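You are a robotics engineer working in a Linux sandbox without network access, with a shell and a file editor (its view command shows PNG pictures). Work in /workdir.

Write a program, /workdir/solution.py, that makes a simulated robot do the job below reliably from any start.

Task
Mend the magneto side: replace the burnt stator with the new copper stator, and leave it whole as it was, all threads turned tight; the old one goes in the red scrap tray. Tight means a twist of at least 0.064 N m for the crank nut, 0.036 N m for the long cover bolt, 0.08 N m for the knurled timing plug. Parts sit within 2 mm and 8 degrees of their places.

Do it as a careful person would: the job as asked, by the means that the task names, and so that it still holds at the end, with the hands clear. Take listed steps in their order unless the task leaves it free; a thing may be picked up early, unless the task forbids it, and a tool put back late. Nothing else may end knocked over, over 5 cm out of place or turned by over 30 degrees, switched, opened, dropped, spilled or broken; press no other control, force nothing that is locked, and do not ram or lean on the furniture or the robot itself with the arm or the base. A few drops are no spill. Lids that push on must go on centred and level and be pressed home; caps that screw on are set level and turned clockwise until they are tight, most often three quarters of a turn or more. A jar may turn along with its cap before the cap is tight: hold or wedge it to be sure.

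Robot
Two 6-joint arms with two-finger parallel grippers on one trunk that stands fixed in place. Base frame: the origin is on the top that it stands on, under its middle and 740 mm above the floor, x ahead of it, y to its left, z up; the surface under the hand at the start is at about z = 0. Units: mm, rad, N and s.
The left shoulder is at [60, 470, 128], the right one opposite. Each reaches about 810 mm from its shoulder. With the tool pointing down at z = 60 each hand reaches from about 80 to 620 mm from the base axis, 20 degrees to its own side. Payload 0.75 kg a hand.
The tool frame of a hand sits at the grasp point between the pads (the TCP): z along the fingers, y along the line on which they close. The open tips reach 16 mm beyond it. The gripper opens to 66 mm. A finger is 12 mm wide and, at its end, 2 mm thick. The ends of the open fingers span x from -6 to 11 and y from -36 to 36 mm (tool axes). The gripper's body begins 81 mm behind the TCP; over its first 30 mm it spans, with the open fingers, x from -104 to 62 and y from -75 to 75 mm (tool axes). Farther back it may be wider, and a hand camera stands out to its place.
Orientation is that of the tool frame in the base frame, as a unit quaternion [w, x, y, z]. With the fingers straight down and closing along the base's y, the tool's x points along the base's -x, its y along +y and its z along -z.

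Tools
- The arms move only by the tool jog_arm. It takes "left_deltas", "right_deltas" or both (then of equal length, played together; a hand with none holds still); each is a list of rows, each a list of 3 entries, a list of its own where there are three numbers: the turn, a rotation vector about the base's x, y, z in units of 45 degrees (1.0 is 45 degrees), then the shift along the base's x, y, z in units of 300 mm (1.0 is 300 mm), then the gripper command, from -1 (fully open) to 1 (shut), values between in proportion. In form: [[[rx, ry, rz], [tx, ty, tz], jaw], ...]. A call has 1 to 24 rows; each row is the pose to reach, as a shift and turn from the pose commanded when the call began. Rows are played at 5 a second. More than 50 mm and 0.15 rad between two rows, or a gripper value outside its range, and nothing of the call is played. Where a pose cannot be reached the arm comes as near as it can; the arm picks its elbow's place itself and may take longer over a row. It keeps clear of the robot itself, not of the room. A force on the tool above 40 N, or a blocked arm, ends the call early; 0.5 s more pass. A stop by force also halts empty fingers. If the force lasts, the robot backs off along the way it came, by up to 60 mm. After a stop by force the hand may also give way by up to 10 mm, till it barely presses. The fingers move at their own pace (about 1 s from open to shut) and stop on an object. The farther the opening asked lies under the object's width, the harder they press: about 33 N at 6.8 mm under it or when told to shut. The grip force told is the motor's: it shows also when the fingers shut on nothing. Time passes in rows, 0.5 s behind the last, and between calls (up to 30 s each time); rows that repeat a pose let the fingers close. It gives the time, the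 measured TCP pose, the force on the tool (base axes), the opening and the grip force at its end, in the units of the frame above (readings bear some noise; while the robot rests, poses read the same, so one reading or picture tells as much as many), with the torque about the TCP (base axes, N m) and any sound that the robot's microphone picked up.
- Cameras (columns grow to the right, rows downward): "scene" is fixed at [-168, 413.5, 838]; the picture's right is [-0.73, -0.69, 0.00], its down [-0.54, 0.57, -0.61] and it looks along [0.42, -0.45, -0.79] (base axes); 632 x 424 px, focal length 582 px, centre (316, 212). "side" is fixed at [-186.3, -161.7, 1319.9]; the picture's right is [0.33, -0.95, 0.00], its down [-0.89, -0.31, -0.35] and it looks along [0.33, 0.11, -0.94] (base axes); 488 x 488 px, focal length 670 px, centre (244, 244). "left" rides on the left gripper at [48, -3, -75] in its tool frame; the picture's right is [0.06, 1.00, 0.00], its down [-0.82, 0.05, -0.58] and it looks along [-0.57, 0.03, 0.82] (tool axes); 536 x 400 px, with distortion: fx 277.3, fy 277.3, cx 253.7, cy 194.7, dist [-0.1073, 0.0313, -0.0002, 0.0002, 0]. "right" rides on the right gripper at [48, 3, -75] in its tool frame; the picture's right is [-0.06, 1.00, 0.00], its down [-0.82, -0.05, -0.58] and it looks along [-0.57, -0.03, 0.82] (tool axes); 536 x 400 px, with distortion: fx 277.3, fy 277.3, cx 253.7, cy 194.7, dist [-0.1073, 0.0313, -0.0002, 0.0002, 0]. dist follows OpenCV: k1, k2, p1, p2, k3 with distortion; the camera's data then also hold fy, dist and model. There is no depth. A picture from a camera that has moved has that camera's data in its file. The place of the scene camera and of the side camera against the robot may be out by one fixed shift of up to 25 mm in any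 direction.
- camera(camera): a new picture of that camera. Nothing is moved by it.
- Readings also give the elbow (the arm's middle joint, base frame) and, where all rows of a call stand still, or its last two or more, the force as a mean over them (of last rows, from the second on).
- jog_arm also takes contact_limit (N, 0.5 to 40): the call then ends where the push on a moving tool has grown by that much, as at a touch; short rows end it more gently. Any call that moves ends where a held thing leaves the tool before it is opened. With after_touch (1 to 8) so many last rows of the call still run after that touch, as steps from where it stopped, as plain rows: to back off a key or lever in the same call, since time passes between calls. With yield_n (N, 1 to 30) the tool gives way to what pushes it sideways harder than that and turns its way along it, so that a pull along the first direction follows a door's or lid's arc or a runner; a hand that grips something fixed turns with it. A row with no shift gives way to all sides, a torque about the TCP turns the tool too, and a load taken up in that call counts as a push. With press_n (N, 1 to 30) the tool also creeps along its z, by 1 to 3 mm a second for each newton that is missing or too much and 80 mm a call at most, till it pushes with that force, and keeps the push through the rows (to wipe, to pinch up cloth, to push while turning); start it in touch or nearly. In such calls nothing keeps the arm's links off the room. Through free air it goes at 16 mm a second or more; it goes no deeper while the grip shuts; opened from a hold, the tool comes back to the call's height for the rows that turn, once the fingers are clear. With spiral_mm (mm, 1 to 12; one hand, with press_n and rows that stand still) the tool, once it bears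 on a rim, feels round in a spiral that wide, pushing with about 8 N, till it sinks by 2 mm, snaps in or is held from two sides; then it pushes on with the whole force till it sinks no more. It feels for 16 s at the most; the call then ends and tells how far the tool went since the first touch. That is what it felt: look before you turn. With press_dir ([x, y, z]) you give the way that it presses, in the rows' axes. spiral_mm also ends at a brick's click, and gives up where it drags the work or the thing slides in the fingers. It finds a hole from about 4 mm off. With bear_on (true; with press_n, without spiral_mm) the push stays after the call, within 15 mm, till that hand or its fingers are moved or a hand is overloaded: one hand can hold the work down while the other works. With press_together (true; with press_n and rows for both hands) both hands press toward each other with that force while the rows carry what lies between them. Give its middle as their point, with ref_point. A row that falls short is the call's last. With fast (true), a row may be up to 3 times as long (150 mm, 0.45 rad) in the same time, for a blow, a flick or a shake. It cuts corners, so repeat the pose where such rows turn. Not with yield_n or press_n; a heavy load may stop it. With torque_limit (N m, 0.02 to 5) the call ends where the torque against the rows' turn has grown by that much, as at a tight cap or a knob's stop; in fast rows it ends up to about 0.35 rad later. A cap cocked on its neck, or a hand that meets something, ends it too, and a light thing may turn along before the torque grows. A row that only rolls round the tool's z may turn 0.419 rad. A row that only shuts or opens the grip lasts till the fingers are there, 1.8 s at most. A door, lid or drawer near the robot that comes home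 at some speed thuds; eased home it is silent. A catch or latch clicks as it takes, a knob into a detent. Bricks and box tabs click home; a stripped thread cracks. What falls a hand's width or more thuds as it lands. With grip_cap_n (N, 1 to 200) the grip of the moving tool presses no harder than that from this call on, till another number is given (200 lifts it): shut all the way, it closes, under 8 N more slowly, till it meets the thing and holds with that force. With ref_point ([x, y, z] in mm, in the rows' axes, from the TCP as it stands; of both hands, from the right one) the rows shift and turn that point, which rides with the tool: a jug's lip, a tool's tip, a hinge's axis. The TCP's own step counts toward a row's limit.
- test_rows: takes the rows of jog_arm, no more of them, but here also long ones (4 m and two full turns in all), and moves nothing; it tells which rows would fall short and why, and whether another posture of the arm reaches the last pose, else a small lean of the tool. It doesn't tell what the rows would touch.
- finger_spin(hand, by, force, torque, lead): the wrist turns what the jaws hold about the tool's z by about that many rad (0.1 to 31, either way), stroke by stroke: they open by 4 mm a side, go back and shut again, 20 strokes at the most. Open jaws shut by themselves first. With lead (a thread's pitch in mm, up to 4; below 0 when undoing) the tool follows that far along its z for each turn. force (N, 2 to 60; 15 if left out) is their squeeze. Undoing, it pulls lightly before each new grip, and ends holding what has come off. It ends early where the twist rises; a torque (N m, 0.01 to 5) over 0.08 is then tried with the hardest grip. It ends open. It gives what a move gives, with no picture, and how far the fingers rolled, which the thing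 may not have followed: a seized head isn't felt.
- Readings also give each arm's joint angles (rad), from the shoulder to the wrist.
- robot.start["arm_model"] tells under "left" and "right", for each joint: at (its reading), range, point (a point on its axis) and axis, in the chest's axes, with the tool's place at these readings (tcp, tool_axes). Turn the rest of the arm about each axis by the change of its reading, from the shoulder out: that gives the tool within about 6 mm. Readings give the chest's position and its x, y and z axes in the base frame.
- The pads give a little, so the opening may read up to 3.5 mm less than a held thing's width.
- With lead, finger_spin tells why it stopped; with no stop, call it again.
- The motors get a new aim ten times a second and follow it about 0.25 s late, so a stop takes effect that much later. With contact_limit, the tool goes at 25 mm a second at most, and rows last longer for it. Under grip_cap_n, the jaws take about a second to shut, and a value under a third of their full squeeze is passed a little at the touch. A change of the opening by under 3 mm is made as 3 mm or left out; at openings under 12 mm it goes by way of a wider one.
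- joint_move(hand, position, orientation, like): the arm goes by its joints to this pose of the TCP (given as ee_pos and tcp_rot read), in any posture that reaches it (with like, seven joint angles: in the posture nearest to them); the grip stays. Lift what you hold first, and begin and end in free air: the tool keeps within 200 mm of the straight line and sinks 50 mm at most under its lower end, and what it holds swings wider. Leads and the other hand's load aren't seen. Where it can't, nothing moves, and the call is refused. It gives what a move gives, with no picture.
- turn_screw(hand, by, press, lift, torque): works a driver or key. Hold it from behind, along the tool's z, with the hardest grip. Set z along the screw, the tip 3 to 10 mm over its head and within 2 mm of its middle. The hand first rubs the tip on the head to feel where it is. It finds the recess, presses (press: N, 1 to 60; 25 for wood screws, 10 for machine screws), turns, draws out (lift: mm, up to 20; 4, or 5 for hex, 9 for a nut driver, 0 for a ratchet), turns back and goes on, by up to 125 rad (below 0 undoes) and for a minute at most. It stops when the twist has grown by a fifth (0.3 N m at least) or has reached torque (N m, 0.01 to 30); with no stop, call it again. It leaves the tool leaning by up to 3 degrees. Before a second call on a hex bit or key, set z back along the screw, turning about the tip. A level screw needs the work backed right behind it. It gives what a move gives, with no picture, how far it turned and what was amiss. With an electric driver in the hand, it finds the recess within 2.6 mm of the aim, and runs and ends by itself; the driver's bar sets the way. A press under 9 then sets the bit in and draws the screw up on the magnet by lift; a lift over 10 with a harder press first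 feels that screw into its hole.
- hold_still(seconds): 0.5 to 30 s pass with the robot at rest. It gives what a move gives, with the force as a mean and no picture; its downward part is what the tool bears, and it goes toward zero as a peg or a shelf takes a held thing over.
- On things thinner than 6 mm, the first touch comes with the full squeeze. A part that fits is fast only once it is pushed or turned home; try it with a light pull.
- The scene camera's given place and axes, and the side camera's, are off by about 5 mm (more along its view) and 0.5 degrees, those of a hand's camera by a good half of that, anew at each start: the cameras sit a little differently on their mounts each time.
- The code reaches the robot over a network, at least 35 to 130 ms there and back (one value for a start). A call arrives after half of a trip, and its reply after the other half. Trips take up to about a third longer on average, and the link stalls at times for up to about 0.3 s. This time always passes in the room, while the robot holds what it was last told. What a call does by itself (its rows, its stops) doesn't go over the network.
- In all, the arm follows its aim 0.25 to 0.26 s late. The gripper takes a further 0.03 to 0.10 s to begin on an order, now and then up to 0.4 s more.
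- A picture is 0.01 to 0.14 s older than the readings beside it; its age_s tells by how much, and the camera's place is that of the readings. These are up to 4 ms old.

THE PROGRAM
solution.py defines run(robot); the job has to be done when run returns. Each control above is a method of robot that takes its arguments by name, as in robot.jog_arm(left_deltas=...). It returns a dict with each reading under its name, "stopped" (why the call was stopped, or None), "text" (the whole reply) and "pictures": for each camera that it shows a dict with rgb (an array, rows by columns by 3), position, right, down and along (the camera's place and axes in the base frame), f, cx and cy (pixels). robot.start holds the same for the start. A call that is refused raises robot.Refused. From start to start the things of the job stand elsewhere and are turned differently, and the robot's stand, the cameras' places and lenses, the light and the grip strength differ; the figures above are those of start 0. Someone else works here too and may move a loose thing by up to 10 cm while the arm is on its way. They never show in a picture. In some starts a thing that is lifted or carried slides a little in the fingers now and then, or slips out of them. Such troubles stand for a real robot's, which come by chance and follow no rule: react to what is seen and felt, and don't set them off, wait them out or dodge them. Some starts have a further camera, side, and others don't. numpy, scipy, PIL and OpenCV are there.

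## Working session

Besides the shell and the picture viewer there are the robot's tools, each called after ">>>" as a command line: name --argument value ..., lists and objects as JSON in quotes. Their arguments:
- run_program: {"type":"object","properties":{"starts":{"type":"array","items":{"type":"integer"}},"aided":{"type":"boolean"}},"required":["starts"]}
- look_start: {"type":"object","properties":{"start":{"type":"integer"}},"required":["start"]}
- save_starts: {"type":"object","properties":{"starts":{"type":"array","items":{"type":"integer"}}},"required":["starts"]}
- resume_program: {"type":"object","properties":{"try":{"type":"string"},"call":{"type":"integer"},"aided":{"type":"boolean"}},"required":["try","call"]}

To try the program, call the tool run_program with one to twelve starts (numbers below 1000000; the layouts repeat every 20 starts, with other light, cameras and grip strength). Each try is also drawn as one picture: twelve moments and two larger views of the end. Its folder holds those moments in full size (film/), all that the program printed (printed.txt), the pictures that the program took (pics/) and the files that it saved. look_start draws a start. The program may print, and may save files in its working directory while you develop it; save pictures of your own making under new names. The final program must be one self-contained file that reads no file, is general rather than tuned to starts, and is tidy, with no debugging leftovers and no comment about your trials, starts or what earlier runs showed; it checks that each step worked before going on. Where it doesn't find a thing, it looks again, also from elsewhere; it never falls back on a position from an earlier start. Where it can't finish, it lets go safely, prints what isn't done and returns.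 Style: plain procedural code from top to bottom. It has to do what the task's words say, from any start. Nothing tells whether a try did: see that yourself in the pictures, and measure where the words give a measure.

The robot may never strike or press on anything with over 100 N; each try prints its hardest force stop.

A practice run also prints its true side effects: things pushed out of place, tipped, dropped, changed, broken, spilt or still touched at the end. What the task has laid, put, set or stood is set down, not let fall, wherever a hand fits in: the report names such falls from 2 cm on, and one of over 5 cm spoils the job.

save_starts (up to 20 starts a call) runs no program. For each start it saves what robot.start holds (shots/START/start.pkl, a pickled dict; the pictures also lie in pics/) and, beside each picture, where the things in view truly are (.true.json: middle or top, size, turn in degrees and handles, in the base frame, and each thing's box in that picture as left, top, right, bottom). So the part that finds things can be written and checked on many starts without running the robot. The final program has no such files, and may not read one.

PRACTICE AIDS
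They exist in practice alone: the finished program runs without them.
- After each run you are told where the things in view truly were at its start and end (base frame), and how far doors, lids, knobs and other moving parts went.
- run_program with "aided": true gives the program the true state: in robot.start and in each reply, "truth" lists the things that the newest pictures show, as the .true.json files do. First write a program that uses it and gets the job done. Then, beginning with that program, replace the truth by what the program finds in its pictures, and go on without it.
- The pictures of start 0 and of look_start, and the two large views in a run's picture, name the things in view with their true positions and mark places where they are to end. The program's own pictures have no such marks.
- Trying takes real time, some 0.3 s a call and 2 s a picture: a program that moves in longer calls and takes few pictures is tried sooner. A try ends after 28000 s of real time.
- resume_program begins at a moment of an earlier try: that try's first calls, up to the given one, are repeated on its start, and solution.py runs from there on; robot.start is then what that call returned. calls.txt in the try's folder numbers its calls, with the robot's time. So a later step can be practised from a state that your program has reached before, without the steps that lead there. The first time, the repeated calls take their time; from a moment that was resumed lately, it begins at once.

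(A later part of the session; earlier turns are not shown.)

```bash
cd /workdir && sed -n 1000,1480p solution.py
```

```text
            merit -= 0.15 * part.top * ramp(off_way(GRID, end), part.radius + 60, part.radius)
        merit += np.minimum(fits, 15) + 2 * np.minimum(fits, 0)
        best = np.unravel_index(merit.argmax(), merit.shape)
        plan.spots.append((part, GRID[best]))
        plan.merit += merit[best] if fits[best] > -12 else -np.inf
    return plan


def choose_spots(parts, ways):
    """Settle which arm works at the crank and where it puts the parts that are to go back."""
    arms = [arm for arm in world.arms if reach(arm, CRANK) < 505 or arm is nearest_arm(CRANK)]
    plans = [plan_spots(arm, order, ways) for arm in arms for order in permutations(parts)]
    plan = max(plans, key=lambda plan: plan.merit)
    if plan.merit == -np.inf:
        raise Stuck('there is no room on the bench for the parts')
    world.arm = plan.arm
    for part, spot in plan.spots:
        part.spot = spot


def detour(arm, start, end):
    """The places to pass between two places so as to keep away from tall things: none or one."""
    def cost(*places):
        legs = [(on_map(world.headroom, np.linspace(a, b, 20)), span(b - a)) for a, b in zip(places, places[1:])]
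        return sum(length * np.mean(1 + (np.maximum(125 - gaps, 0) / 15) ** 2) for gaps, length in legs)

    limit = max(reach(arm, start), reach(arm, end))
    vias = level_grid((start + end) / 2, 4, 40, end[2]).reshape(-1, 3)
    ways = [[]] + [[via] for via in vias if 200 < reach(arm, via) < limit]
    return min(ways, key=lambda way: cost(start, *way, end) + 60 * len(way))


def hang(part, R):
    """How far a part that is so turned reaches below its origin."""
    return part.radius * span(R[:, 2]) + part.top * max(-R[2, 2], 0)


def clear_height(part, R):
    """The height at which a tool that is so turned carries the part over all low things."""
    axes = R @ part.grip.R.T
    return 118 + max(part.overhang + hang(part, axes) + axes[2] @ part.grip.p, 16)


def travel(arm, p, R):
    """Rise above all low things, cross over to a pose and come down to it. Ends where something is in the way."""
    for other in world.arms:
        if other is not arm:
            park(other)
    here, axes = pose(arm)
    legs = [(p, R, 35)]
    if span(p - here) > 12:
        z = max(clear_height(arm.held, axes), clear_height(arm.held, R)) if arm.held else 180
        start, above = (at * FLAT + max(z, at[2]) * UP for at in (here, p))
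        rolled = readings_for(arm, p, R)[5]
        legs = ([(start, leaning(arm, start, axes), 25)] * int(here[2] < z - 3)
                + [(via, leaning(arm, via, upright(arm, via, rolled)), 35) for via in detour(arm, start, above)]
                + [(above, leaning(arm, above, R), 35)] * int(above[2] > p[2] + 10) + legs)
    for leg in legs:
        if glide(arm, *leg)['stopped']:
            break


def park(arm):
    if not arm.parked:
        p = shoulder(arm) + polar(240, 0, 320) @ world.axes
        here, axes = pose(arm)
        if here[2] < 170:
            glide(arm, here * FLAT + 180 * UP, leaning(arm, here * FLAT + 180 * UP, axes), 25)
        for via in detour(arm, pose(arm)[0], p) + [p]:
            glide(arm, via, leaning(arm, via, upright(arm, via)), 45)
        arm.parked = True


def look_at(arm, target, distance, angle, retreat):
    """A picture of a place from above. For want of room the hand gives way to the retreat, then to the engine."""
    for aim in (*np.linspace(target, retreat, 9), *np.linspace(retreat, CRANK, 12)):
        for more in (0, 0.6, -0.6, 1.2, -1.2, 1.8, -1.8):
            p, R = view_pose(arm, aim, distance, np.clip(angle + more, -ROLL_END, ROLL_END))
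            fits = on_map(world.headroom, body_corners(p, R)).min() > 10 and clears_pole(p, R)
            if fits and reach(arm, p) > 190 and stretch(arm, p, R) < 590:
                travel(arm, p, R)
                return shoot(arm)
    return shoot(arm)


# ---------------------------------------------------------------- the parts

def grips(contact, pad, headings, leans=(0,)):
    """Tool poses in a part's frame that put a point of the pads on a point of the part."""
    axes = [spin((degrees - 90) * DEG) @ DOWN @ turn([0, lean * DEG, 0]) for degrees in headings for lean in leans]
    return [Record(R=R, p=np.array(contact) - R @ pad) for R in axes]


def attitudes(tilts, spins=(0,)):
    """Ways in which a fallen part may lie, but for the direction of its tilt."""
    return [turn([tilt * DEG, 0, 0]) @ spin(degrees * DEG) for tilt in tilts for degrees in spins]


def make_part(name, outline, **facts):
    """All that is kept about a part. Its frame has its origin under its middle; R and t give its present pose.

    seat: where it rests, not turned, on the engine. radius, top, tiers, overhang: its bulk. load: its weight in N.
    yaws, falls: how it may stand and how it may lie. least_share: how much of its outline has to be seen.
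    mark: the outline of what tells its pose from that half a turn on.
    grips, lean_weight, skew_weight: the ways to take it, and how much a hand that leans or stands askew counts.
    care: how much a long way counts against a place to park it.
    opening, widths: the opening to come with and those that show a hold. pace: the step in which it is drawn off.
    """
    usual = dict(small=facts['radius'] < 20, tiers=[(facts['radius'], facts['top'])], overhang=0, load=0,
                 care=1.5, least_share=0.6, mark=None, lean_weight=150, skew_weight=0, pace=12, R=np.eye(3),
                 t=facts['seat'], mounted=True, placed=False, fallen=False, grip=None, failed=[])
    return Record(name=name, outline=outline, **{**usual, **facts})


def make_parts():
    """The loose bolts hang out below the cover. They and the nut leave a thread's mouth only under a slow pull."""
    any_way, sixths = range(0, 360, 15), range(30, 360, 60)
    stator = dict(seat=58.5 * UP, radius=40, top=15, load=1, yaws=np.arange(0, 120, 5) * DEG,
                  falls=attitudes((10, 24), range(0, 60, 10)), least_share=0.45, mark=lugs_outline,
                  grips=[grip for lug in (60, 180, 300)
                         for grip in grips(polar(2.7, lug, 9), (3, 0, 11.5), (lug, lug + 180), (-10, -5, 0, 5, 10))],
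                  lean_weight=20, opening=66, widths=(53, 60))
    return Record(
        cover=make_part('cover', cover_outline, seat=60 * UP, radius=90, top=79, overhang=10, load=4, care=0.5,
                        yaws=[0.0], falls=attitudes((6, 14, 22)), mark=loose_heads_outline, skew_weight=4,
                        grips=grips(75 * UP, (2, 0, 10), any_way), opening=46, widths=(26, 31.5), pace=0.6),
        nut=make_part('crank nut', nut_outline, seat=104.2 * UP, radius=11, top=11,
                      yaws=np.arange(0, 60, 10) * DEG, falls=attitudes((10, 97), (0, 30)) + attitudes([172]),
                      grips=grips(7 * UP, (2, 0, 12.8), sixths, (-12, 0, 12)), opening=32, widths=(15, 19.5), pace=0.6),
        washer=make_part('washer', washer_outline, seat=94 * UP, radius=13, top=3,
                         yaws=[0.0], falls=attitudes((5, 27, 90)), least_share=0.45,
                         grips=[grip for lean in (-27, -10, 0, 10, 27)
                                for grip in grips(1.5 * UP, (3 - lean / 9, 0, 15), any_way, [lean])],
                         lean_weight=30, opening=36, widths=(20.5, 25)),
        flywheel=make_part('flywheel', flywheel_outline, seat=56 * UP, radius=50, top=38, tiers=[(50, 21), (14, 38)],
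                           load=3, care=1, yaws=np.arange(0, 360, 10) * DEG, falls=attitudes((8, 20, 34, 50)),
                           grips=grips(33 * UP, (3, 0, 12), sixths, (-12, 0, 12)), opening=44, widths=(26.5, 31)),
        burnt=make_part('burnt stator', stator_outline, **stator),
        copper=make_part('copper stator', stator_outline, mounted=False, **stator))


def poles(degrees):
    """Points on the windings of these poles of a stator, spread so that no glint covers them all."""
    return np.array([spin(bearing * DEG) @ [x, y, 12] for x in (27, 32) for y in (-4, 0, 4) for bearing in degrees])


COPPER_PATCHES = [(poles((30, 150, 210, 270, 330)), COPPER, 6), (poles((90,)), COPPER, -1),
                  (circle(8, 0, 6), BENCH, 1), (circle(48, 6, 12), BENCH, 1)]
RIB_POINTS = np.array([[[way * x, y * np.sqrt(59 ** 2 - x ** 2), 56.5] for y in np.linspace(-1, 1, 41)]
                       for way in (-1, 1) for x in np.r_[31:40:0.25, 45:54:0.25]])


def along_ribs(shot, R, t, within, step):
    """The cover's axes, turned by up to so many degrees until they run along the ribs on its top."""
    def sharpness(axes):
        a, b = (project(shot, (RIB_POINTS + [x, 0, 0]) @ axes.T + t) for x in (-0.25, 0.25))
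        slope = sample(shot.channels[..., 0], b) - sample(shot.channels[..., 0], a)
        return (np.mean(np.clip(slope, -0.03, 0.03) * (sample(shot.clear, a) > 0.99), 1) ** 2).sum()

    return max((R @ spin(degrees * DEG) for degrees in np.arange(-within, within, step)), key=sharpness)


def coppery(shot, R, t):
    """How much a stator at this pose looks like the new one, which has copper on all poles but a white one."""
    copper, white = (sample(shot.materials[..., COPPER], project(shot, points @ R.T + t)).mean()
                     for points, _, _ in COPPER_PATCHES[:2])
    return copper - white / 2


def fit_outline(shot, part, R, t, spread, ranges=(6, 4, 3, 2, 2)):
    """Where a part has fallen, it may as well be brighter as darker than what lies round it."""
    def outline(eye):
        *shape, contrast = part.outline(eye)
        return *shape, contrast * (not part.fallen)

    return fit(shot, outline, R, t, spread, ranges)


def fit_part(shot, part, R, t, spread, ranges=(6, 4, 3, 2, 2)):
    """The part's pose near a guess, and whether the picture bears it out."""
    found = fit_outline(shot, part, R, t, spread, ranges)
    if part.name == 'cover':
        found.R = along_ribs(shot, tilted_like(R, found.R), found.t, 4, 0.1)
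    found.good = found.share > part.least_share and found.whole > 0.35
    return found


def leeway(part, shift):
    """The spread for fitting a loose part: one that stands on the bench has a known height and no tilt."""
    if part.fallen:
        return [shift, shift, 1.5 if part.small else shift] + [0.02 * shift] * 3
    return [shift, shift, 0.4 * shift, 1e-3, 1e-3, 0.025 * shift]


def examine(shot, part, guess):
    """Fit a part where the search has put it, and settle which way round it lies."""
    spread = leeway(part, 5)
    found = fit_outline(shot, part, guess.R, guess.t, spread)
    R, t = tilted_like(guess.R, found.R), found.t
    if part.name == 'cover':
        R = along_ribs(shot, R, t, 90, 1)
    elif not part.small:
        R = max((found.R @ spin(yaw) for yaw in part.yaws),
                key=lambda R: fit_outline(shot, part, R, t, spread, (3, 2)).count)
    if part.mark:
        R = max(R, R @ spin(np.pi), key=lambda R: search(shot, edge_patches(part.mark, R), t, 3, 1, [0])[0].score)
    found = fit_part(shot, part, R, t, spread)
    if_standing, if_fallen = (0.75, 0.6) if part.small else (0.6, 0.7)
    found.good = found.whole > 0.55 and found.share > (if_fallen if part.fallen else if_standing)
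    if 'stator' in part.name:
        thirds = [found.R @ spin(degrees * DEG) for degrees in (0, 120, 240)]
        found.R = max(thirds, key=lambda R: coppery(shot, R, found.t))
        found.good &= (coppery(shot, found.R, found.t) > 0.4) == (part.name == 'copper stator')
    return found


def other_parts(part):
    return [other for other in vars(world.parts).values() if other is not part]


def could_lie(part, t, level):
    """Whether something bears a part at this level there, and no other part is known to stand in its place."""
    if level > 10:
        borne = beyond_case(t) < 25 if level > 40 else span(t - world.tray) < 90
        taken = (span(t) < 40 and level < 60) or any(span(t[:2] - at) < 13 for at in (COIL, *DOWELS))
        return borne and not (part.small and taken)
    return beyond_case(t) > 0 and all(span(t - other.t) > min(other.radius, 75)
                                      for other in other_parts(part) if other.placed)


def beside_case(shot, part, t):
    """The picture without the case, if this may hide some of a small part at the level of t."""
    return without(shot, CASE_RIM[:, :3] + 50 * UP) if part.small and t[2] < 10 else shot


def spot_part(shot, part, places, fallen):
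    """The best fit of a part on these level areas (middle, radius), standing or fallen in any way; or None."""
    guesses, part.fallen = [], fallen
    for middle, radius in places:
        view = beside_case(shot, part, middle)
        for R in part.falls if fallen else [np.eye(3)]:
            step, yaws = (3, np.arange(0, 360, 15) * DEG) if fallen else (2, part.yaws)
            for guess in search(view, edge_patches(part.outline, R), middle + hang(part, R) * UP, radius,
                                1.25 if part.small else step, yaws, 2):
                guess.R, guess.view = guess.R @ R, view
                if guess.score > 0.3 and could_lie(part, guess.t, middle[2]):
                    guesses.append(guess)
    guesses.sort(key=lambda guess: -guess.score)
    fits = [examine(guess.view, part, guess) for guess in guesses[:10 if fallen else 3]]
    return max((found for found in fits if found.good), key=lambda found: found.whole, default=None)


def take_overviews():
    """Pictures along the ways of the nut and the washer, which are too plain to be told by shape if they fall."""
    targets = (60 * UP, world.parts.nut.spot, world.parts.washer.spot)
    return [look_at(world.arm, target, 300, angle, CRANK) for target in targets for angle in (-1.5, 1.5)]


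def changes(part):
    """The places where new overviews differ most from the kept ones, other than by the work done since."""
    grid = level_grid(part.spot / 2, 160, 2, 0)
    grid[..., 2] = np.where(span(grid.T).T < 50, 82.5, np.where(beyond_case(grid) < 0, 50.5, 0))
    known = [np.vstack([circle(other.radius + 15, z, 12, other.spot) for z in (0, other.top)])
             for other in other_parts(part)] + [np.vstack([circle(16, z, 12) for z in (92, 112)])]
    change = np.zeros(grid.shape[:2], np.float32)
    for old, new in zip(world.overviews, take_overviews()):
        (before, then), (after, now) = ([sample(layer, project(shot, grid)) for layer in (shot.channels, shot.clear)]
                                        for shot in (old, without(new, *known)))
        unexplained = after - np.clip(after, cv2.erode(before, None), cv2.dilate(before, None))
        difference = np.minimum(np.linalg.norm(unexplained, axis=2), 0.1) * cv2.erode(then * now, None, iterations=3)
        change = np.maximum(change, cv2.GaussianBlur(difference, (0, 0), 3))
    change *= ramp(off_way(grid, part.spot), 240, 40) * ramp(on_map(world.headroom, grid), 30, 60)
    for _ in range(4):
        i, j = np.unravel_index(change.argmax(), change.shape)
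        if change[i, j] > 0.01:
            yield grid[i, j]
        cv2.circle(change, (int(j), int(i)), 14, 0, -1)


def sightings(arm, part):
    """What one look after another shows of a loose part: where it was last, where it may have fallen, round about."""
    last, distance = part.t * FLAT, 240 if part.small else 270
    views = [(last, distance, 0), (last, distance + 60, 1.8), (last, distance + 60, -1.8)]
    views += [(last + offset, distance + 60, 0) for offset in circle(170, 0, 6)]
    for count, (target, distance, angle) in enumerate(views):
        shot = look_at(arm, target + 60 * UP * (beyond_case(target) < 30), distance, angle, part.spot)
        places = [(target, 260), (world.tray + 4 * UP, 50)]
        yield spot_part(shot, part, places, False)
        if not part.small:
            places += [(np.array([0, -40, z]), 140) for z in (50.5, 66)] + [(world.tray + 18 * UP, 70)]
            yield spot_part(shot, part, places, True)
        elif count == 2:
            leads = ((place, 14) for place in changes(part)) if world.parts.flywheel.mounted else [(50.5 * UP, 62)]
            for place, radius in leads:
                for angle in (0, 1.8, -1.8):
                    yield spot_part(look_at(arm, place, 200, angle, part.spot), part, [(place, radius)], True)


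def find(arm, part):
    """Look for a loose part and keep its pose. Whether it was found."""
    jaws(arm, 66)
    for found in sightings(arm, part):
        if found:
            part.R, part.t = found.R, found.t
            return True
    part.fallen = False
    return False


def is_seated(arm, part):
    """Whether a picture from where the hand stands shows the part in its place on the engine."""
    found = fit_part(shoot(arm), part, np.eye(3), part.seat, [2, 2, 2, 0.02, 0.02, 0.05])
    miss = found.t - part.seat
    return found.good and span(miss) < 3.5 and abs(miss[2]) < 2.2 and np.linalg.norm(turn_vector(found.R)) < 5.5 * DEG


# ---------------------------------------------------------------- picking up and setting down

# How far the hand can lean either way about its closing line with the fingertips on the bench, in degrees.
FULL_LEANS = (-45, 32)


def tool_at(grip, R, t, height=0.0):
    """The tool pose that goes with this grip when the part has this pose, raised by a height."""
    return t + R @ grip.p + height * UP, R @ grip.R


def awkwardness(arm, part, p, R):
    """How badly a tool pose suits the wrist's range, the arm's reach and the surroundings."""
    try:
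        *_, pitch, rolled = readings_for(arm, p, R)
    except Stuck:
        return 100
    wrist = 0.05 * rolled ** 2 + 20 * ramp(abs(rolled), 2.6, 3.0) + 20 * ramp(abs(pitch - 1.25), 0.8, 1.0)
    elbow = 6 * ramp(stretch(arm, p + 50 * UP, R), 555, 605)
    return wrist + elbow + crowding(p, R, part) + 10 * (not clears_pole(p, R))


def choose_grip(arm, part, places):
    """The grip that is least awkward at all these places, leans least and is unlike those that have just failed."""
    def cost(grip):
        failures = sum(ramp(np.linalg.norm(turn_vector(R.T @ part.R @ grip.R)), 0.7, 0) for R in part.failed)
        return (sum(awkwardness(arm, part, *tool_at(grip, *place)) for place in places)
                + lean_weight * (1 + grip.R[2, 2]) + part.skew_weight * grip.R[1, 0] ** 2 + 3 * np.tanh(failures))

    lean_weight = (3 if part.fallen else part.lean_weight) / (1 + len(part.failed) ** 2)
    return min(righting_grips(part) if tumbled(part) else part.grips, key=cost)


def tumbled(part):
    return part.small and part.R[2, 2] < 0.7


def righting_grips(part):
    """Grips across the rim of a tumbled part. They lean, if there is room, against the turn that will right it."""
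    R = part.R
    hinges = np.arange(0, 360, 30) if R[2, 2] < -0.85 else np.array([heading(R[:, 2]) / DEG - 90])
    return [Record(R=R.T @ grip.R, p=grip.p @ R) for turned, lean in zip((0, 180), FULL_LEANS)
            for grip in grips(min(part.top / 2, 3) * R[:, 2], (3, 0, 10), hinges + turned, (0, lean / 2, lean))]


def shut_on(arm, part, grip):
    """Shut the fingers. Whether the opening then shows that they hold the part."""
    jaws(arm, 0, grip_cap_n=200)
    if not part.widths[0] < arm.width < part.widths[1] + 3 * tumbled(part):
        return False
    arm.held, arm.load, part.grip, part.placed, part.failed = part, part.load, grip, False, []
    return True


def release(arm, width):
    """Take the load off the arm and open the fingers. The part's place is kept for the next look."""
    part, arm.held, arm.load = arm.held, None, 0.0
    if part:
        p, R = pose(arm)
        axes = R @ part.grip.R.T
        part.R, part.t, part.fallen = spin(heading(axes[:, 0])), p - axes @ part.grip.p, False
        swing(arm, arm.q)
    jaws(arm, width)


def grip_mounted(arm, part, goal):
    """Grip a part in its place on the engine. A wrong opening tells whether the fingers were too high or low."""
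    part.R, part.t, height = np.eye(3), part.seat, 0.0
    grip = choose_grip(arm, part, [(part.R, part.t), goal])
    for attempt in range(5):
        if attempt % 2 == 0:
            jaws(arm, 66)
            travel(arm, *tool_at(grip, part.R, part.t, 45))
            sight_engine(arm)
        jaws(arm, part.opening)
        go(arm, *tool_at(grip, part.R, part.t, 15), within=1.0, height_within=2.0)
        go(arm, *tool_at(grip, part.R, part.t, height), height_within=0.7)
        if shut_on(arm, part, grip):
            return
        height += 0.9 if arm.width > part.widths[0] else -0.9
        jaws(arm, part.opening)
    rise(arm, 40)
    part.mounted = False


def grip_loose(arm, part, goal):
    """Grip a part that has been found, looking again on the way in, in case it has been moved."""
    def before(distance):
        p, R = tool_at(grip, part.R, part.t)
        return p - distance * R[:, 2], R

    grip = choose_grip(arm, part, [(part.R, part.t)] + [goal] * (not part.fallen))
    if part.fallen and awkwardness(arm, part, *before(0)) > 9:
        raise Stuck(f'the {part.name} has fallen where the hand cannot get at it')
    travel(arm, *before(50))
    for distance in (50, 15):
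        shot = beside_case(shoot(arm), part, part.t)
        found = fit_part(shot, part, part.R, part.t, leeway(part, 3), (8, 5, 3, 2, 2))
        if not found.good:
            break
        part.R, part.t = found.R, found.t
        if distance == 50:
            jaws(arm, part.opening)
            if not go(arm, *before(15), within=1.0, height_within=2.0):
                break
    else:
        if tumbled(part) or (part.name == 'washer' and span(part.t) > 5):
            there = go(arm, *before(4), height_within=1.5) and lower(arm, *before(0), 4) < 5
            press(arm, arm.q, 4)
        else:
            there = go(arm, *before(0), height_within=0.8)
        if there and shut_on(arm, part, grip):
            return
        jaws(arm, part.opening)
    part.failed.append(part.R @ grip.R)
    glide(arm, *before(50))


def check_hold(arm, supported):
    """Measure in a picture how the part sits in the fingers. Gives how far its rim has moved since the last time."""
    part, (p, R), shot = arm.held, pose(arm), shoot(arm)
    shot.R, shot.t = R.T @ shot.R, (shot.t - p) @ R
    axes, middle = part.grip.R.T, -part.grip.p @ part.grip.R
    tilt = 1e-3 if supported or part.small else 0.04
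    spread = [2, 1.5, 0.2 if supported else 1.5, tilt / 4, tilt, 1e-3 if part.name in ('cover', 'washer') else 0.04]
    found = fit_part(shot, part, axes, middle, spread, (8, 6, 4, 3, 2, 2))
    if part.name == 'cover' and not supported and abs(turn_vector(axes.T @ found.R)[2]) < 1.2 * DEG:
        # Glints on the ribs can feign so slight a turn.
        found.R = tilted_like(axes, found.R)
    change = np.linalg.norm(found.t - middle) + part.radius * np.linalg.norm(turn_vector(found.R @ axes.T))
    if found.share < part.least_share:
        return np.inf
    part.grip = Record(R=found.R.T, p=-found.t @ found.R)
    return change


def lift_off(arm):
    """Draw the held part straight up until it is clear of the crank."""
    part, (p, R) = arm.held, pose(arm)
    clear = clear_height(part, R)
    for z in (p[2] + 16, p[2] + 30, clear, clear):
        height = pose(arm)[0][2]
        if height < clear - 3:
            glide(arm, p * FLAT + min(z, clear) * UP, R, part.pace if height < p[2] + 13 else 12)
    if pose(arm)[0][2] < clear - 8:
        raise Stuck(f'the {part.name} does not come off')
    part.mounted = False


def draw_back(arm):
    """Move back along the fingers, which also frees a part that lies under the edge of the case."""
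    p, R = pose(arm)
    glide(arm, p - 45 * R[:, 2], R, 15)


def set_down(arm, place, R=np.eye(3)):
    """Lower the held part until the bench bears it, and let go."""
    part = arm.held
    travel(arm, *tool_at(part.grip, R, place, 14))
    height = lower(arm, *tool_at(part.grip, R, place), 14)
    if height > 12:
        rise(arm, 20)
        raise Stuck(f'the {part.name} meets something where it is to be set down')
    release(arm, part.opening)
    part.placed = True
```

```bash
cd /workdir && sed -n 1480,1965p solution.py
```

```text
    part.placed = True
    rise(arm, 30)


def turn_over(arm, part):
    """Set a tumbled part down turned as far toward upright as the hand can lean."""
    axes = max((DOWN @ turn([0, lean * DEG, 0]) @ part.grip.R.T for lean in FULL_LEANS), key=lambda R: R[2, 2])
    place = part.spot + hang(part, axes) * UP
    set_down(arm, place, min((spin(degrees * DEG) @ axes for degrees in range(0, 360, 15)),
                             key=lambda R: awkwardness(arm, part, *tool_at(part.grip, R, place))))


def pick_up(arm, part, goal):
    """One try at gripping a part, wherever it is. False if it is out of sight or reach."""
    if part.mounted:
        grip_mounted(arm, part, goal)
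        return True
    if not find(arm, part):
        return False
    if part.small and world.parts.flywheel.mounted and span(part.t) < 67 and part.t[2] < 75:
        return False
    if part.name == 'cover' and np.linalg.norm(part.t - part.seat) < 3:
        # It has dropped back, and its bolts may have caught in their threads.
        undo_bolts(BOLT.length - 1)
        part.mounted = True
        return True
    grip_loose(arm, part, goal)
    if arm.held:
        check_hold(arm, not part.fallen)
    return True


def dig_out(part, put_back):
    """Get at a small part that may have fallen into the gap round the flywheel."""
    parts, part.t, part.placed = world.parts, CRANK, False
    above = [(each, put_on) for each, put_on in ((parts.washer, refit_washer), (parts.flywheel, refit_flywheel))
             if each.mounted]
    for each, _ in above:
        put_aside(each)
    put_aside(part)
    for _, put_on in reversed(above if put_back else []):
        put_on()


def handle(arm, part, goal, deliver):
    """Pick a part up and deliver it to a goal (R, t). If it is missed or slips out, look for it and begin again."""
    to_crank, felt_for = span(goal[1]) < 20, False
    for _ in range(12):
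        try:
            if arm.held or pick_up(arm, part, goal):
                if not arm.held:
                    continue
                if span(part.t) < 20:
                    lift_off(arm)
                else:
                    draw_back(arm)
                if tumbled(part):
                    turn_over(arm, part)
                elif to_crank and (part.t[2] > 10 or part.R[2, 2] < 0.99):
                    # Only a part that stood on the bench is held truly enough to go over the crank.
                    set_down(arm, part.spot)
                else:
                    return deliver()
            elif span(part.t) < 20 and not part.small and not felt_for:
                part.mounted = felt_for = True
            elif part.small and world.parts.flywheel.mounted:
                dig_out(part, to_crank)
            else:
                raise Stuck(f'the {part.name} was not found')
        except Lost as trouble:
            print(f'Trying again, because {trouble}.')
            release(arm, 66)
            # A small part on the crank is hard to see, but easy to feel.
            part.mounted = part.small and span(part.t) < 80
            rise(arm, 20)
    raise Stuck(f'the {part.name} could not be moved')


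def put_aside(part):
    if not part.placed:
        handle(world.arm, part, (np.eye(3), part.spot), lambda: set_down(world.arm, part.spot))


def thread_on(arm, part, guided, rest, slack, axes=np.eye(3)):
    """Lower the held part over the crank, from the height at which it is guided to that at which it is let go."""
    travel(arm, *tool_at(part.grip, axes, part.seat, 118 + part.overhang - part.seat[2]))
    for attempt, offset in enumerate([np.zeros(3)] * 2 + list(circle(1.2, 0, 4))):
        if not part.small and check_hold(arm, False) > (5 if part.name == 'cover' else 9):
            break
        turned = spin((0, 0, 3, -3, 6, -6)[attempt] * DEG * (part.name == 'flywheel')) @ axes
        go(arm, *tool_at(part.grip, turned, part.seat + offset, guided + 8), within=1.2, height_within=3.0)
        go(arm, *tool_at(part.grip, turned, part.seat + offset, guided), within=0.6,
           height_within=2.5 if rest < guided else 1.5)
        p, R = tool_at(part.grip, turned, part.seat + offset, rest)
        height = lower(arm, p, R, 10) if rest < guided else pose(arm)[0][2] - p[2]
        if height < slack:
            return
        glide(arm, *tool_at(part.grip, axes, part.seat, guided + 8), part.pace)
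    lift_off(arm)
    set_down(arm, part.spot)
    raise Lost(f'the {part.name} does not go into its place as it is held')


# ---------------------------------------------------------------- threads

# For each kind: the TCP's height when it is tight, the pitch and the length of the thread, the opening
# to come with, the widths that the fingers may then show, their squeeze in N and the twist to reach in N m.
BOLT = Record(name='cover bolt', z=135, pitch=1.0, length=6.5, opening=20, widths=(8, 12), squeeze=22, twist=0.14)
NUT = Record(name='crank nut', z=116.8, pitch=1.25, length=7.2, opening=32, widths=(15, 19.5), squeeze=30, twist=0.19)
PLUG = Record(name='timing plug', z=145, pitch=0.0, length=0.0, opening=44, widths=(26, 31.5), squeeze=200, twist=0.2)
WRIST_STIFFNESS = 10.0
# Fingers that show a smaller opening hold nothing. They may stand beside a head, so they rise before they open.
EMPTY = 3


def stroke_ends(arm, p):
    """The angles of the last joint at the clockwise and anticlockwise end of a stroke that clears the pole."""
    ends = []
    for way in (-arm.side, arm.side):
        angles = way * np.linspace(0, ROLL_END, 28)
        ends.append(angles[np.cumprod([clears_pole(p, upright(arm, p, angle)) for angle in angles]).sum() - 1])
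    return ends


def come_over(arm, p):
    """Come above a head with open fingers and check the calibration there."""
    jaws(arm, 66)
    travel(arm, p + 45 * UP, leaning(arm, p + 45 * UP, upright(arm, p)))
    sight_engine(arm)


def take_head(arm, kind, p, angle, squeeze):
    """Roll back to the start of a stroke and shut the middle of the pads on a head."""
    R = upright(arm, p, angle)
    for _ in range(4):
        if arm.width < EMPTY:
            rise(arm, 25)
        jaws(arm, kind.opening)
        roll(arm, angle)
        at = p - 2 * R[:, 0]
        if pose(arm)[0][2] > p[2] + 15:
            go(arm, at + 14 * UP, R, within=1.5, height_within=2.5)
            glide(arm, at, R)
        settle(arm, at, R, 1.0, 1.3)
        jaws(arm, 0, grip_cap_n=squeeze)
        if kind.widths[0] < arm.width < kind.widths[1]:
            return
        p = p + (1 if arm.width > kind.widths[0] else -1) * UP
        leave_head(arm, kind)
        come_over(arm, p)
    raise Lost(f'the fingers do not find the {kind.name}')


def leave_head(arm, kind):
    if arm.width > EMPTY:
        jaws(arm, kind.opening)
    rise(arm, 35)
    roll(arm, 0)


def unscrew(arm, kind, middle, undone=0.0):
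    """Undo a thread, out by so much already, until a light pull shows that it is free.

    Ends holding the head, and gives the tool's pose from before the pull.
    """
    low = middle + kind.z * UP
    tight_end, loose_end = stroke_ends(arm, low)
    come_over(arm, low)
    for _ in range(24):
        take_head(arm, kind, low + min(undone, kind.length) * UP, tight_end, 200)
        roll(arm, loose_end)
        if arm.width < kind.widths[0]:
            continue
        undone += kind.pitch * abs(arm.q[5] - tight_end) / (2 * np.pi)
        if undone > kind.length + 0.5 * kind.pitch:
            p, R = pose(arm)
            rise(arm, 8)
            if pose(arm)[0][2] > p[2] + 4.5 and kind.widths[0] < arm.width:
                return p, R
            swing(arm, arm.q)
    raise Stuck(f'the {kind.name} does not come free')


def wring(arm, kind):
    """Turn on in small steps until the wrist's lag shows the wanted twist. Whether it got there."""
    for _ in range(10):
        roll(arm, arm.aim[5] - arm.side * 0.01)
        twist = arm.side * (arm.q[5] - arm.aim[5]) * WRIST_STIFFNESS
        if not kind.widths[0] < arm.width < kind.widths[1]:
            break
        if twist > kind.twist:
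            roll(arm, arm.q[5])
            return True
    return False


def tighten(arm, kind, middle):
    """Do a thread up stroke by stroke until it has run in and takes the wanted twist."""
    low = middle + kind.z * UP
    tight_end, loose_end = stroke_ends(arm, low)
    left = kind.length
    for _ in range(20):
        take_head(arm, kind, low + max(left, 0) * UP, loose_end if kind.length else 0, kind.squeeze)
        begun = arm.q[5]
        stopped = not kind.length or roll(arm, tight_end, 0.4 if left > 1.7 else 0.15, torque_limit=0.08)['stopped']
        left -= kind.pitch * abs(arm.q[5] - begun) / (2 * np.pi)
        if stopped and arm.width > kind.widths[0] and wring(arm, kind):
            leave_head(arm, kind)
            if left > 2:
                raise Stuck(f'the {kind.name} jams before it has run in')
            return
    raise Stuck(f'the {kind.name} does not get tight')


# ---------------------------------------------------------------- the job

TRAY_PATCHES = [(square(50, 8), RED, 1), (square(50, 8), BENCH, -1), (square(72, 20), RED, -1),
                (square(72, 20), BENCH, 1), *edge_patches(lambda eye: visible([square(62, 22)], eye))]


def spot_tray(shot, near, radius, step):
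    """The likeliest place of the scrap tray in a picture, leaving out what a held stator hides."""
    if shot.arm.held:
        shot = without(shot, circle(44, -8, 16) + pose(shot.arm)[0])
    return search(shot, TRAY_PATCHES, near * FLAT, radius, step, np.arange(0, 90, 5) * DEG)[0]


def bench_view(shot):
    """What a picture tells of the bench: the tint and weight of each cell, the likeliest tray and new stator."""
    shot.R, shot.t = lens_pose(shot.arm, shot.q, shot.arm.calibration)
    pixels, steepness = project(shot, GRID), shot.t[2] / np.linalg.norm(GRID - shot.t, axis=2)
    return Record(tint=sample(shot.tint, pixels), weight=sample(shot.clear, pixels) * np.float32(steepness ** 10),
                  tray=spot_tray(shot, shot.t, 280, 4),
                  copper=search(shot, COPPER_PATCHES, shot.t * FLAT, 280, 4, np.arange(0, 360, 10) * DEG)[0])


def look_round(views):
    """Add views of the bench to these until they show the tray and the new stator. Gives the places of both.

    With its wrist turned, a hand also sees what lies close to its shoulder.
    """
    for radius, least_score in ((240, 0.35), (320, 0.25)):
        for arm, angle, degrees in product(world.arms, (-1.5, 0), (70, 35, -30, 0)):
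            overlook(arm, degrees, radius, angle)
            views.append(bench_view(shoot(arm, True)))
        map_bench(views)
        tray = max((view.tray for view in views), key=lambda guess: guess.score)
        copper = max((view.copper for view in views), key=lambda guess: guess.score)
        if tray.score > least_score + 0.15 and copper.score > least_score:
            return tray.t, copper.t
    raise Stuck('the scrap tray or the copper stator was not found')


def survey(robot):
    """Calibrate the arms, map the bench, find the tray and the new stator and choose places for the parts."""
    begin(robot)
    find_engine(robot.start)
    for arm in world.arms:
        overlook(arm, 0)
    views, parts = [], world.parts
    for arm in world.arms:
        views += map(bench_view, calibrate(arm))
        overlook(arm, 0)
    tray, copper = look_round(views)
    world.tray = parts.burnt.spot = tray
    parts.copper.t = parts.copper.spot = copper
    parts.copper.placed = True
    world.room = np.minimum(world.room, around(tray) - 75)
    empty = np.where(around(copper) < 90, np.minimum(FROM_ENGINE, world.headroom), world.room)
    world.room = np.minimum(world.room, around(copper) - 45)
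    choose_spots([parts.washer, parts.nut, parts.flywheel, parts.cover], [tray, copper])
    world.room = np.float32(empty)


def bolts_in_turn():
    """The bolts, with those first that the other arm than the one for the crank has to turn."""
    return sorted(BOLTS, key=lambda bolt: nearest_arm(bolt) is world.arm)


def undo_bolts(undone=0.0):
    """The loose bolts stay in their sleeves. Each is set back on its thread, since it may jump out if let fall."""
    for bolt in bolts_in_turn():
        arm = nearest_arm(bolt)
        go(arm, *unscrew(arm, BOLT, bolt, undone), within=0.5, height_within=0.8)
        leave_head(arm, BOLT)


def take_off_cover():
    """The cover is carried by its timing plug."""
    put_aside(world.parts.cover)
    world.outline = open_engine_outline
    jaws(world.arm, 66)
    world.overviews = take_overviews()


def take_off_nut():
    arm, nut = world.arm, world.parts.nut
    unscrew(arm, NUT, CRANK)
    shut_on(arm, nut, choose_grip(arm, nut, [(np.eye(3), nut.spot)]))
    nut.mounted = False
    put_aside(nut)


def find_tray(arm):
    """Look for the tray anew, since it may have been moved."""
    for angle in (0, 2, -2):
        tray = spot_tray(look_at(arm, world.tray, 300, angle, CRANK), world.tray, 200, 2)
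        if tray.score > (0.3 if arm.held else 0.5):
            world.tray = world.parts.burnt.spot = tray.t
            return
    raise Stuck('the scrap tray was not found')


def scrap_burnt_stator():
    """Pull the burnt stator off, set it down in the tray and see that it lies there."""
    arm, stator = nearest_arm(world.tray), world.parts.burnt

    def deliver():
        for _ in range(3):
            travel(arm, *tool_at(stator.grip, np.eye(3), world.tray, 32))
            tray = spot_tray(shoot(arm), world.tray, 130, 2)
            if tray.score > 0.15 and span(tray.t - world.tray) < 22:
                break
            find_tray(arm)
        set_down(arm, world.tray + 4 * UP)
        rise(arm, 20)
        if not spot_part(shoot(arm), stator, [(world.tray + 4 * UP, 22)], False):
            raise Lost('the burnt stator does not lie in the tray')

    jaws(arm, 66)
    find_tray(arm)
    handle(arm, stator, (np.eye(3), world.tray), deliver)


def fit_copper_stator():
    """Set the copper stator on its place and press ever harder until it is heard to snap home."""
    stator = world.parts.copper
    arm = nearest_arm(stator.t)

    def deliver():
        world.snapped = False
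        thread_on(arm, stator, 19, 1, 3)
        q = arm.q
        for newtons in (8, 12, 15, 18, 21, 24):
            if not world.snapped:
                press(arm, q, newtons)
        if not world.snapped:
            raise Stuck('the copper stator does not snap home')
        let_go_in_place(arm, stator)

    grip = choose_grip(arm, stator, [(np.eye(3), stator.seat)])
    jaws(arm, 66)
    travel(arm, *tool_at(grip, np.eye(3), stator.seat, 55))
    sight_engine(arm)
    handle(arm, stator, (np.eye(3), stator.seat), deliver)


def let_go_in_place(arm, part):
    """Let go of a part on the engine and see that it sits in its place."""
    release(arm, part.opening)
    rise(arm, 45)
    jaws(arm, 66)
    if not is_seated(arm, part):
        raise Lost(f'the {part.name} does not sit in its place')
    part.R, part.t, part.mounted = np.eye(3), part.seat, True


def refit_flywheel():
    arm, flywheel = world.arm, world.parts.flywheel

    def deliver():
        thread_on(arm, flywheel, 33, 0, 3)
        let_go_in_place(arm, flywheel)

    handle(arm, flywheel, (np.eye(3), flywheel.seat), deliver)
    world.overviews = take_overviews()


def refit_washer():
    """The washer may catch on the thread, down which it slides once it is let go. A pinch shows it in place."""
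    arm, washer = world.arm, world.parts.washer

    def deliver():
        thread_on(arm, washer, 18, 0, 14)
        release(arm, washer.opening)
        for height in (0.5, 1.3, -0.3, 2.1):
            go(arm, *tool_at(washer.grip, np.eye(3), washer.seat, height), height_within=0.7)
            jaws(arm, 0)
            there = washer.widths[0] < arm.width < washer.widths[1]
            jaws(arm, washer.opening)
            if there:
                washer.t, washer.mounted = washer.seat, True
                return rise(arm, 40)
        raise Lost('the washer is not on the crank')

    handle(arm, washer, (np.eye(3), washer.seat), deliver)


def refit_nut():
    """Set the nut on its thread with the wrist at the start of a stroke, and do it up."""
    arm, nut = world.arm, world.parts.nut

    def deliver():
        if arm.width > 17.2:
            set_down(arm, nut.spot)
            raise Lost('the crank nut is not held by its flats')
        axes = upright(arm, CRANK, stroke_ends(arm, CRANK)[1]) @ nut.grip.R.T
        thread_on(arm, nut, 8.8, 0, 2.8, spin(heading(axes[:, 0])))
        release(arm, 24)
        tighten(arm, NUT, CRANK)

    handle(arm, nut, (np.eye(3), nut.seat), deliver)


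def refit_cover():
    """The cover slides down its dowels by itself: held fast, it would fight its bolts as they enter their threads.

    It is centred finely first, since a bolt that meets the rim of its thread may jump out of its sleeve.
    """
    arm, cover = world.arm, world.parts.cover

    def deliver():
        thread_on(arm, cover, 12.5, 12.5, 3)
        for _ in range(4):
            if settle(arm, *tool_at(cover.grip, np.eye(3), cover.seat + [0.35, 0, 0], 12.5), 0.4, 1.5):
                break
        jaws(arm, cover.opening)
        let_go_in_place(arm, cover)

    handle(arm, cover, (np.eye(3), cover.seat), deliver)
    world.outline = closed_engine_outline


def tighten_bolts():
    for bolt in bolts_in_turn():
        come_over(nearest_arm(bolt), bolt + BOLT.z * UP)
        tighten(nearest_arm(bolt), BOLT, bolt)


def tighten_plug():
    come_over(world.arm, PLUG.z * UP)
    tighten(world.arm, PLUG, CRANK)


def stand_clear():
    """Set down what is still held, open the fingers and take both hands away."""
    for arm in world.arms:
        if arm.held and span(pose(arm)[0]) > 20:
            p, R = tool_at(arm.held.grip, np.eye(3), arm.held.spot)
            travel(arm, p + 25 * UP, R)
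            lower(arm, p, R, 14)
        release(arm, max(arm.width, 40))
        if pose(arm)[0][2] < 180:
            rise(arm, 40)
        park(arm)


def run(robot):
    world.parts = parts = make_parts()
    steps = [('survey the bench', lambda: survey(robot)),
             ('undo the cover bolts', undo_bolts),
             ('take off the cover', take_off_cover),
             ('take off the crank nut', take_off_nut),
             ('take off the washer', lambda: put_aside(parts.washer)),
             ('take off the flywheel', lambda: put_aside(parts.flywheel)),
             ('put the burnt stator in the scrap tray', scrap_burnt_stator),
             ('fit the copper stator', fit_copper_stator),
             ('refit the flywheel', refit_flywheel),
             ('refit the washer', refit_washer),
             ('refit and tighten the crank nut', refit_nut),
             ('refit the cover', refit_cover),
             ('tighten the cover bolts', tighten_bolts),
             ('tighten the timing plug', tighten_plug)]
    done = 0
    try:
        for name, step in steps:
            step()
            done += 1
        print('The stator is replaced and the engine is whole again.')
    except Exception as trouble:
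        print(f'Stopped because {trouble}. Not done:', '; '.join(name for name, _ in steps[done:]))
    try:
        if done:
            stand_clear()
    except (Stuck, Lost, robot.Refused) as trouble:
        print(f'The hands are not clear, because {trouble}.')
```

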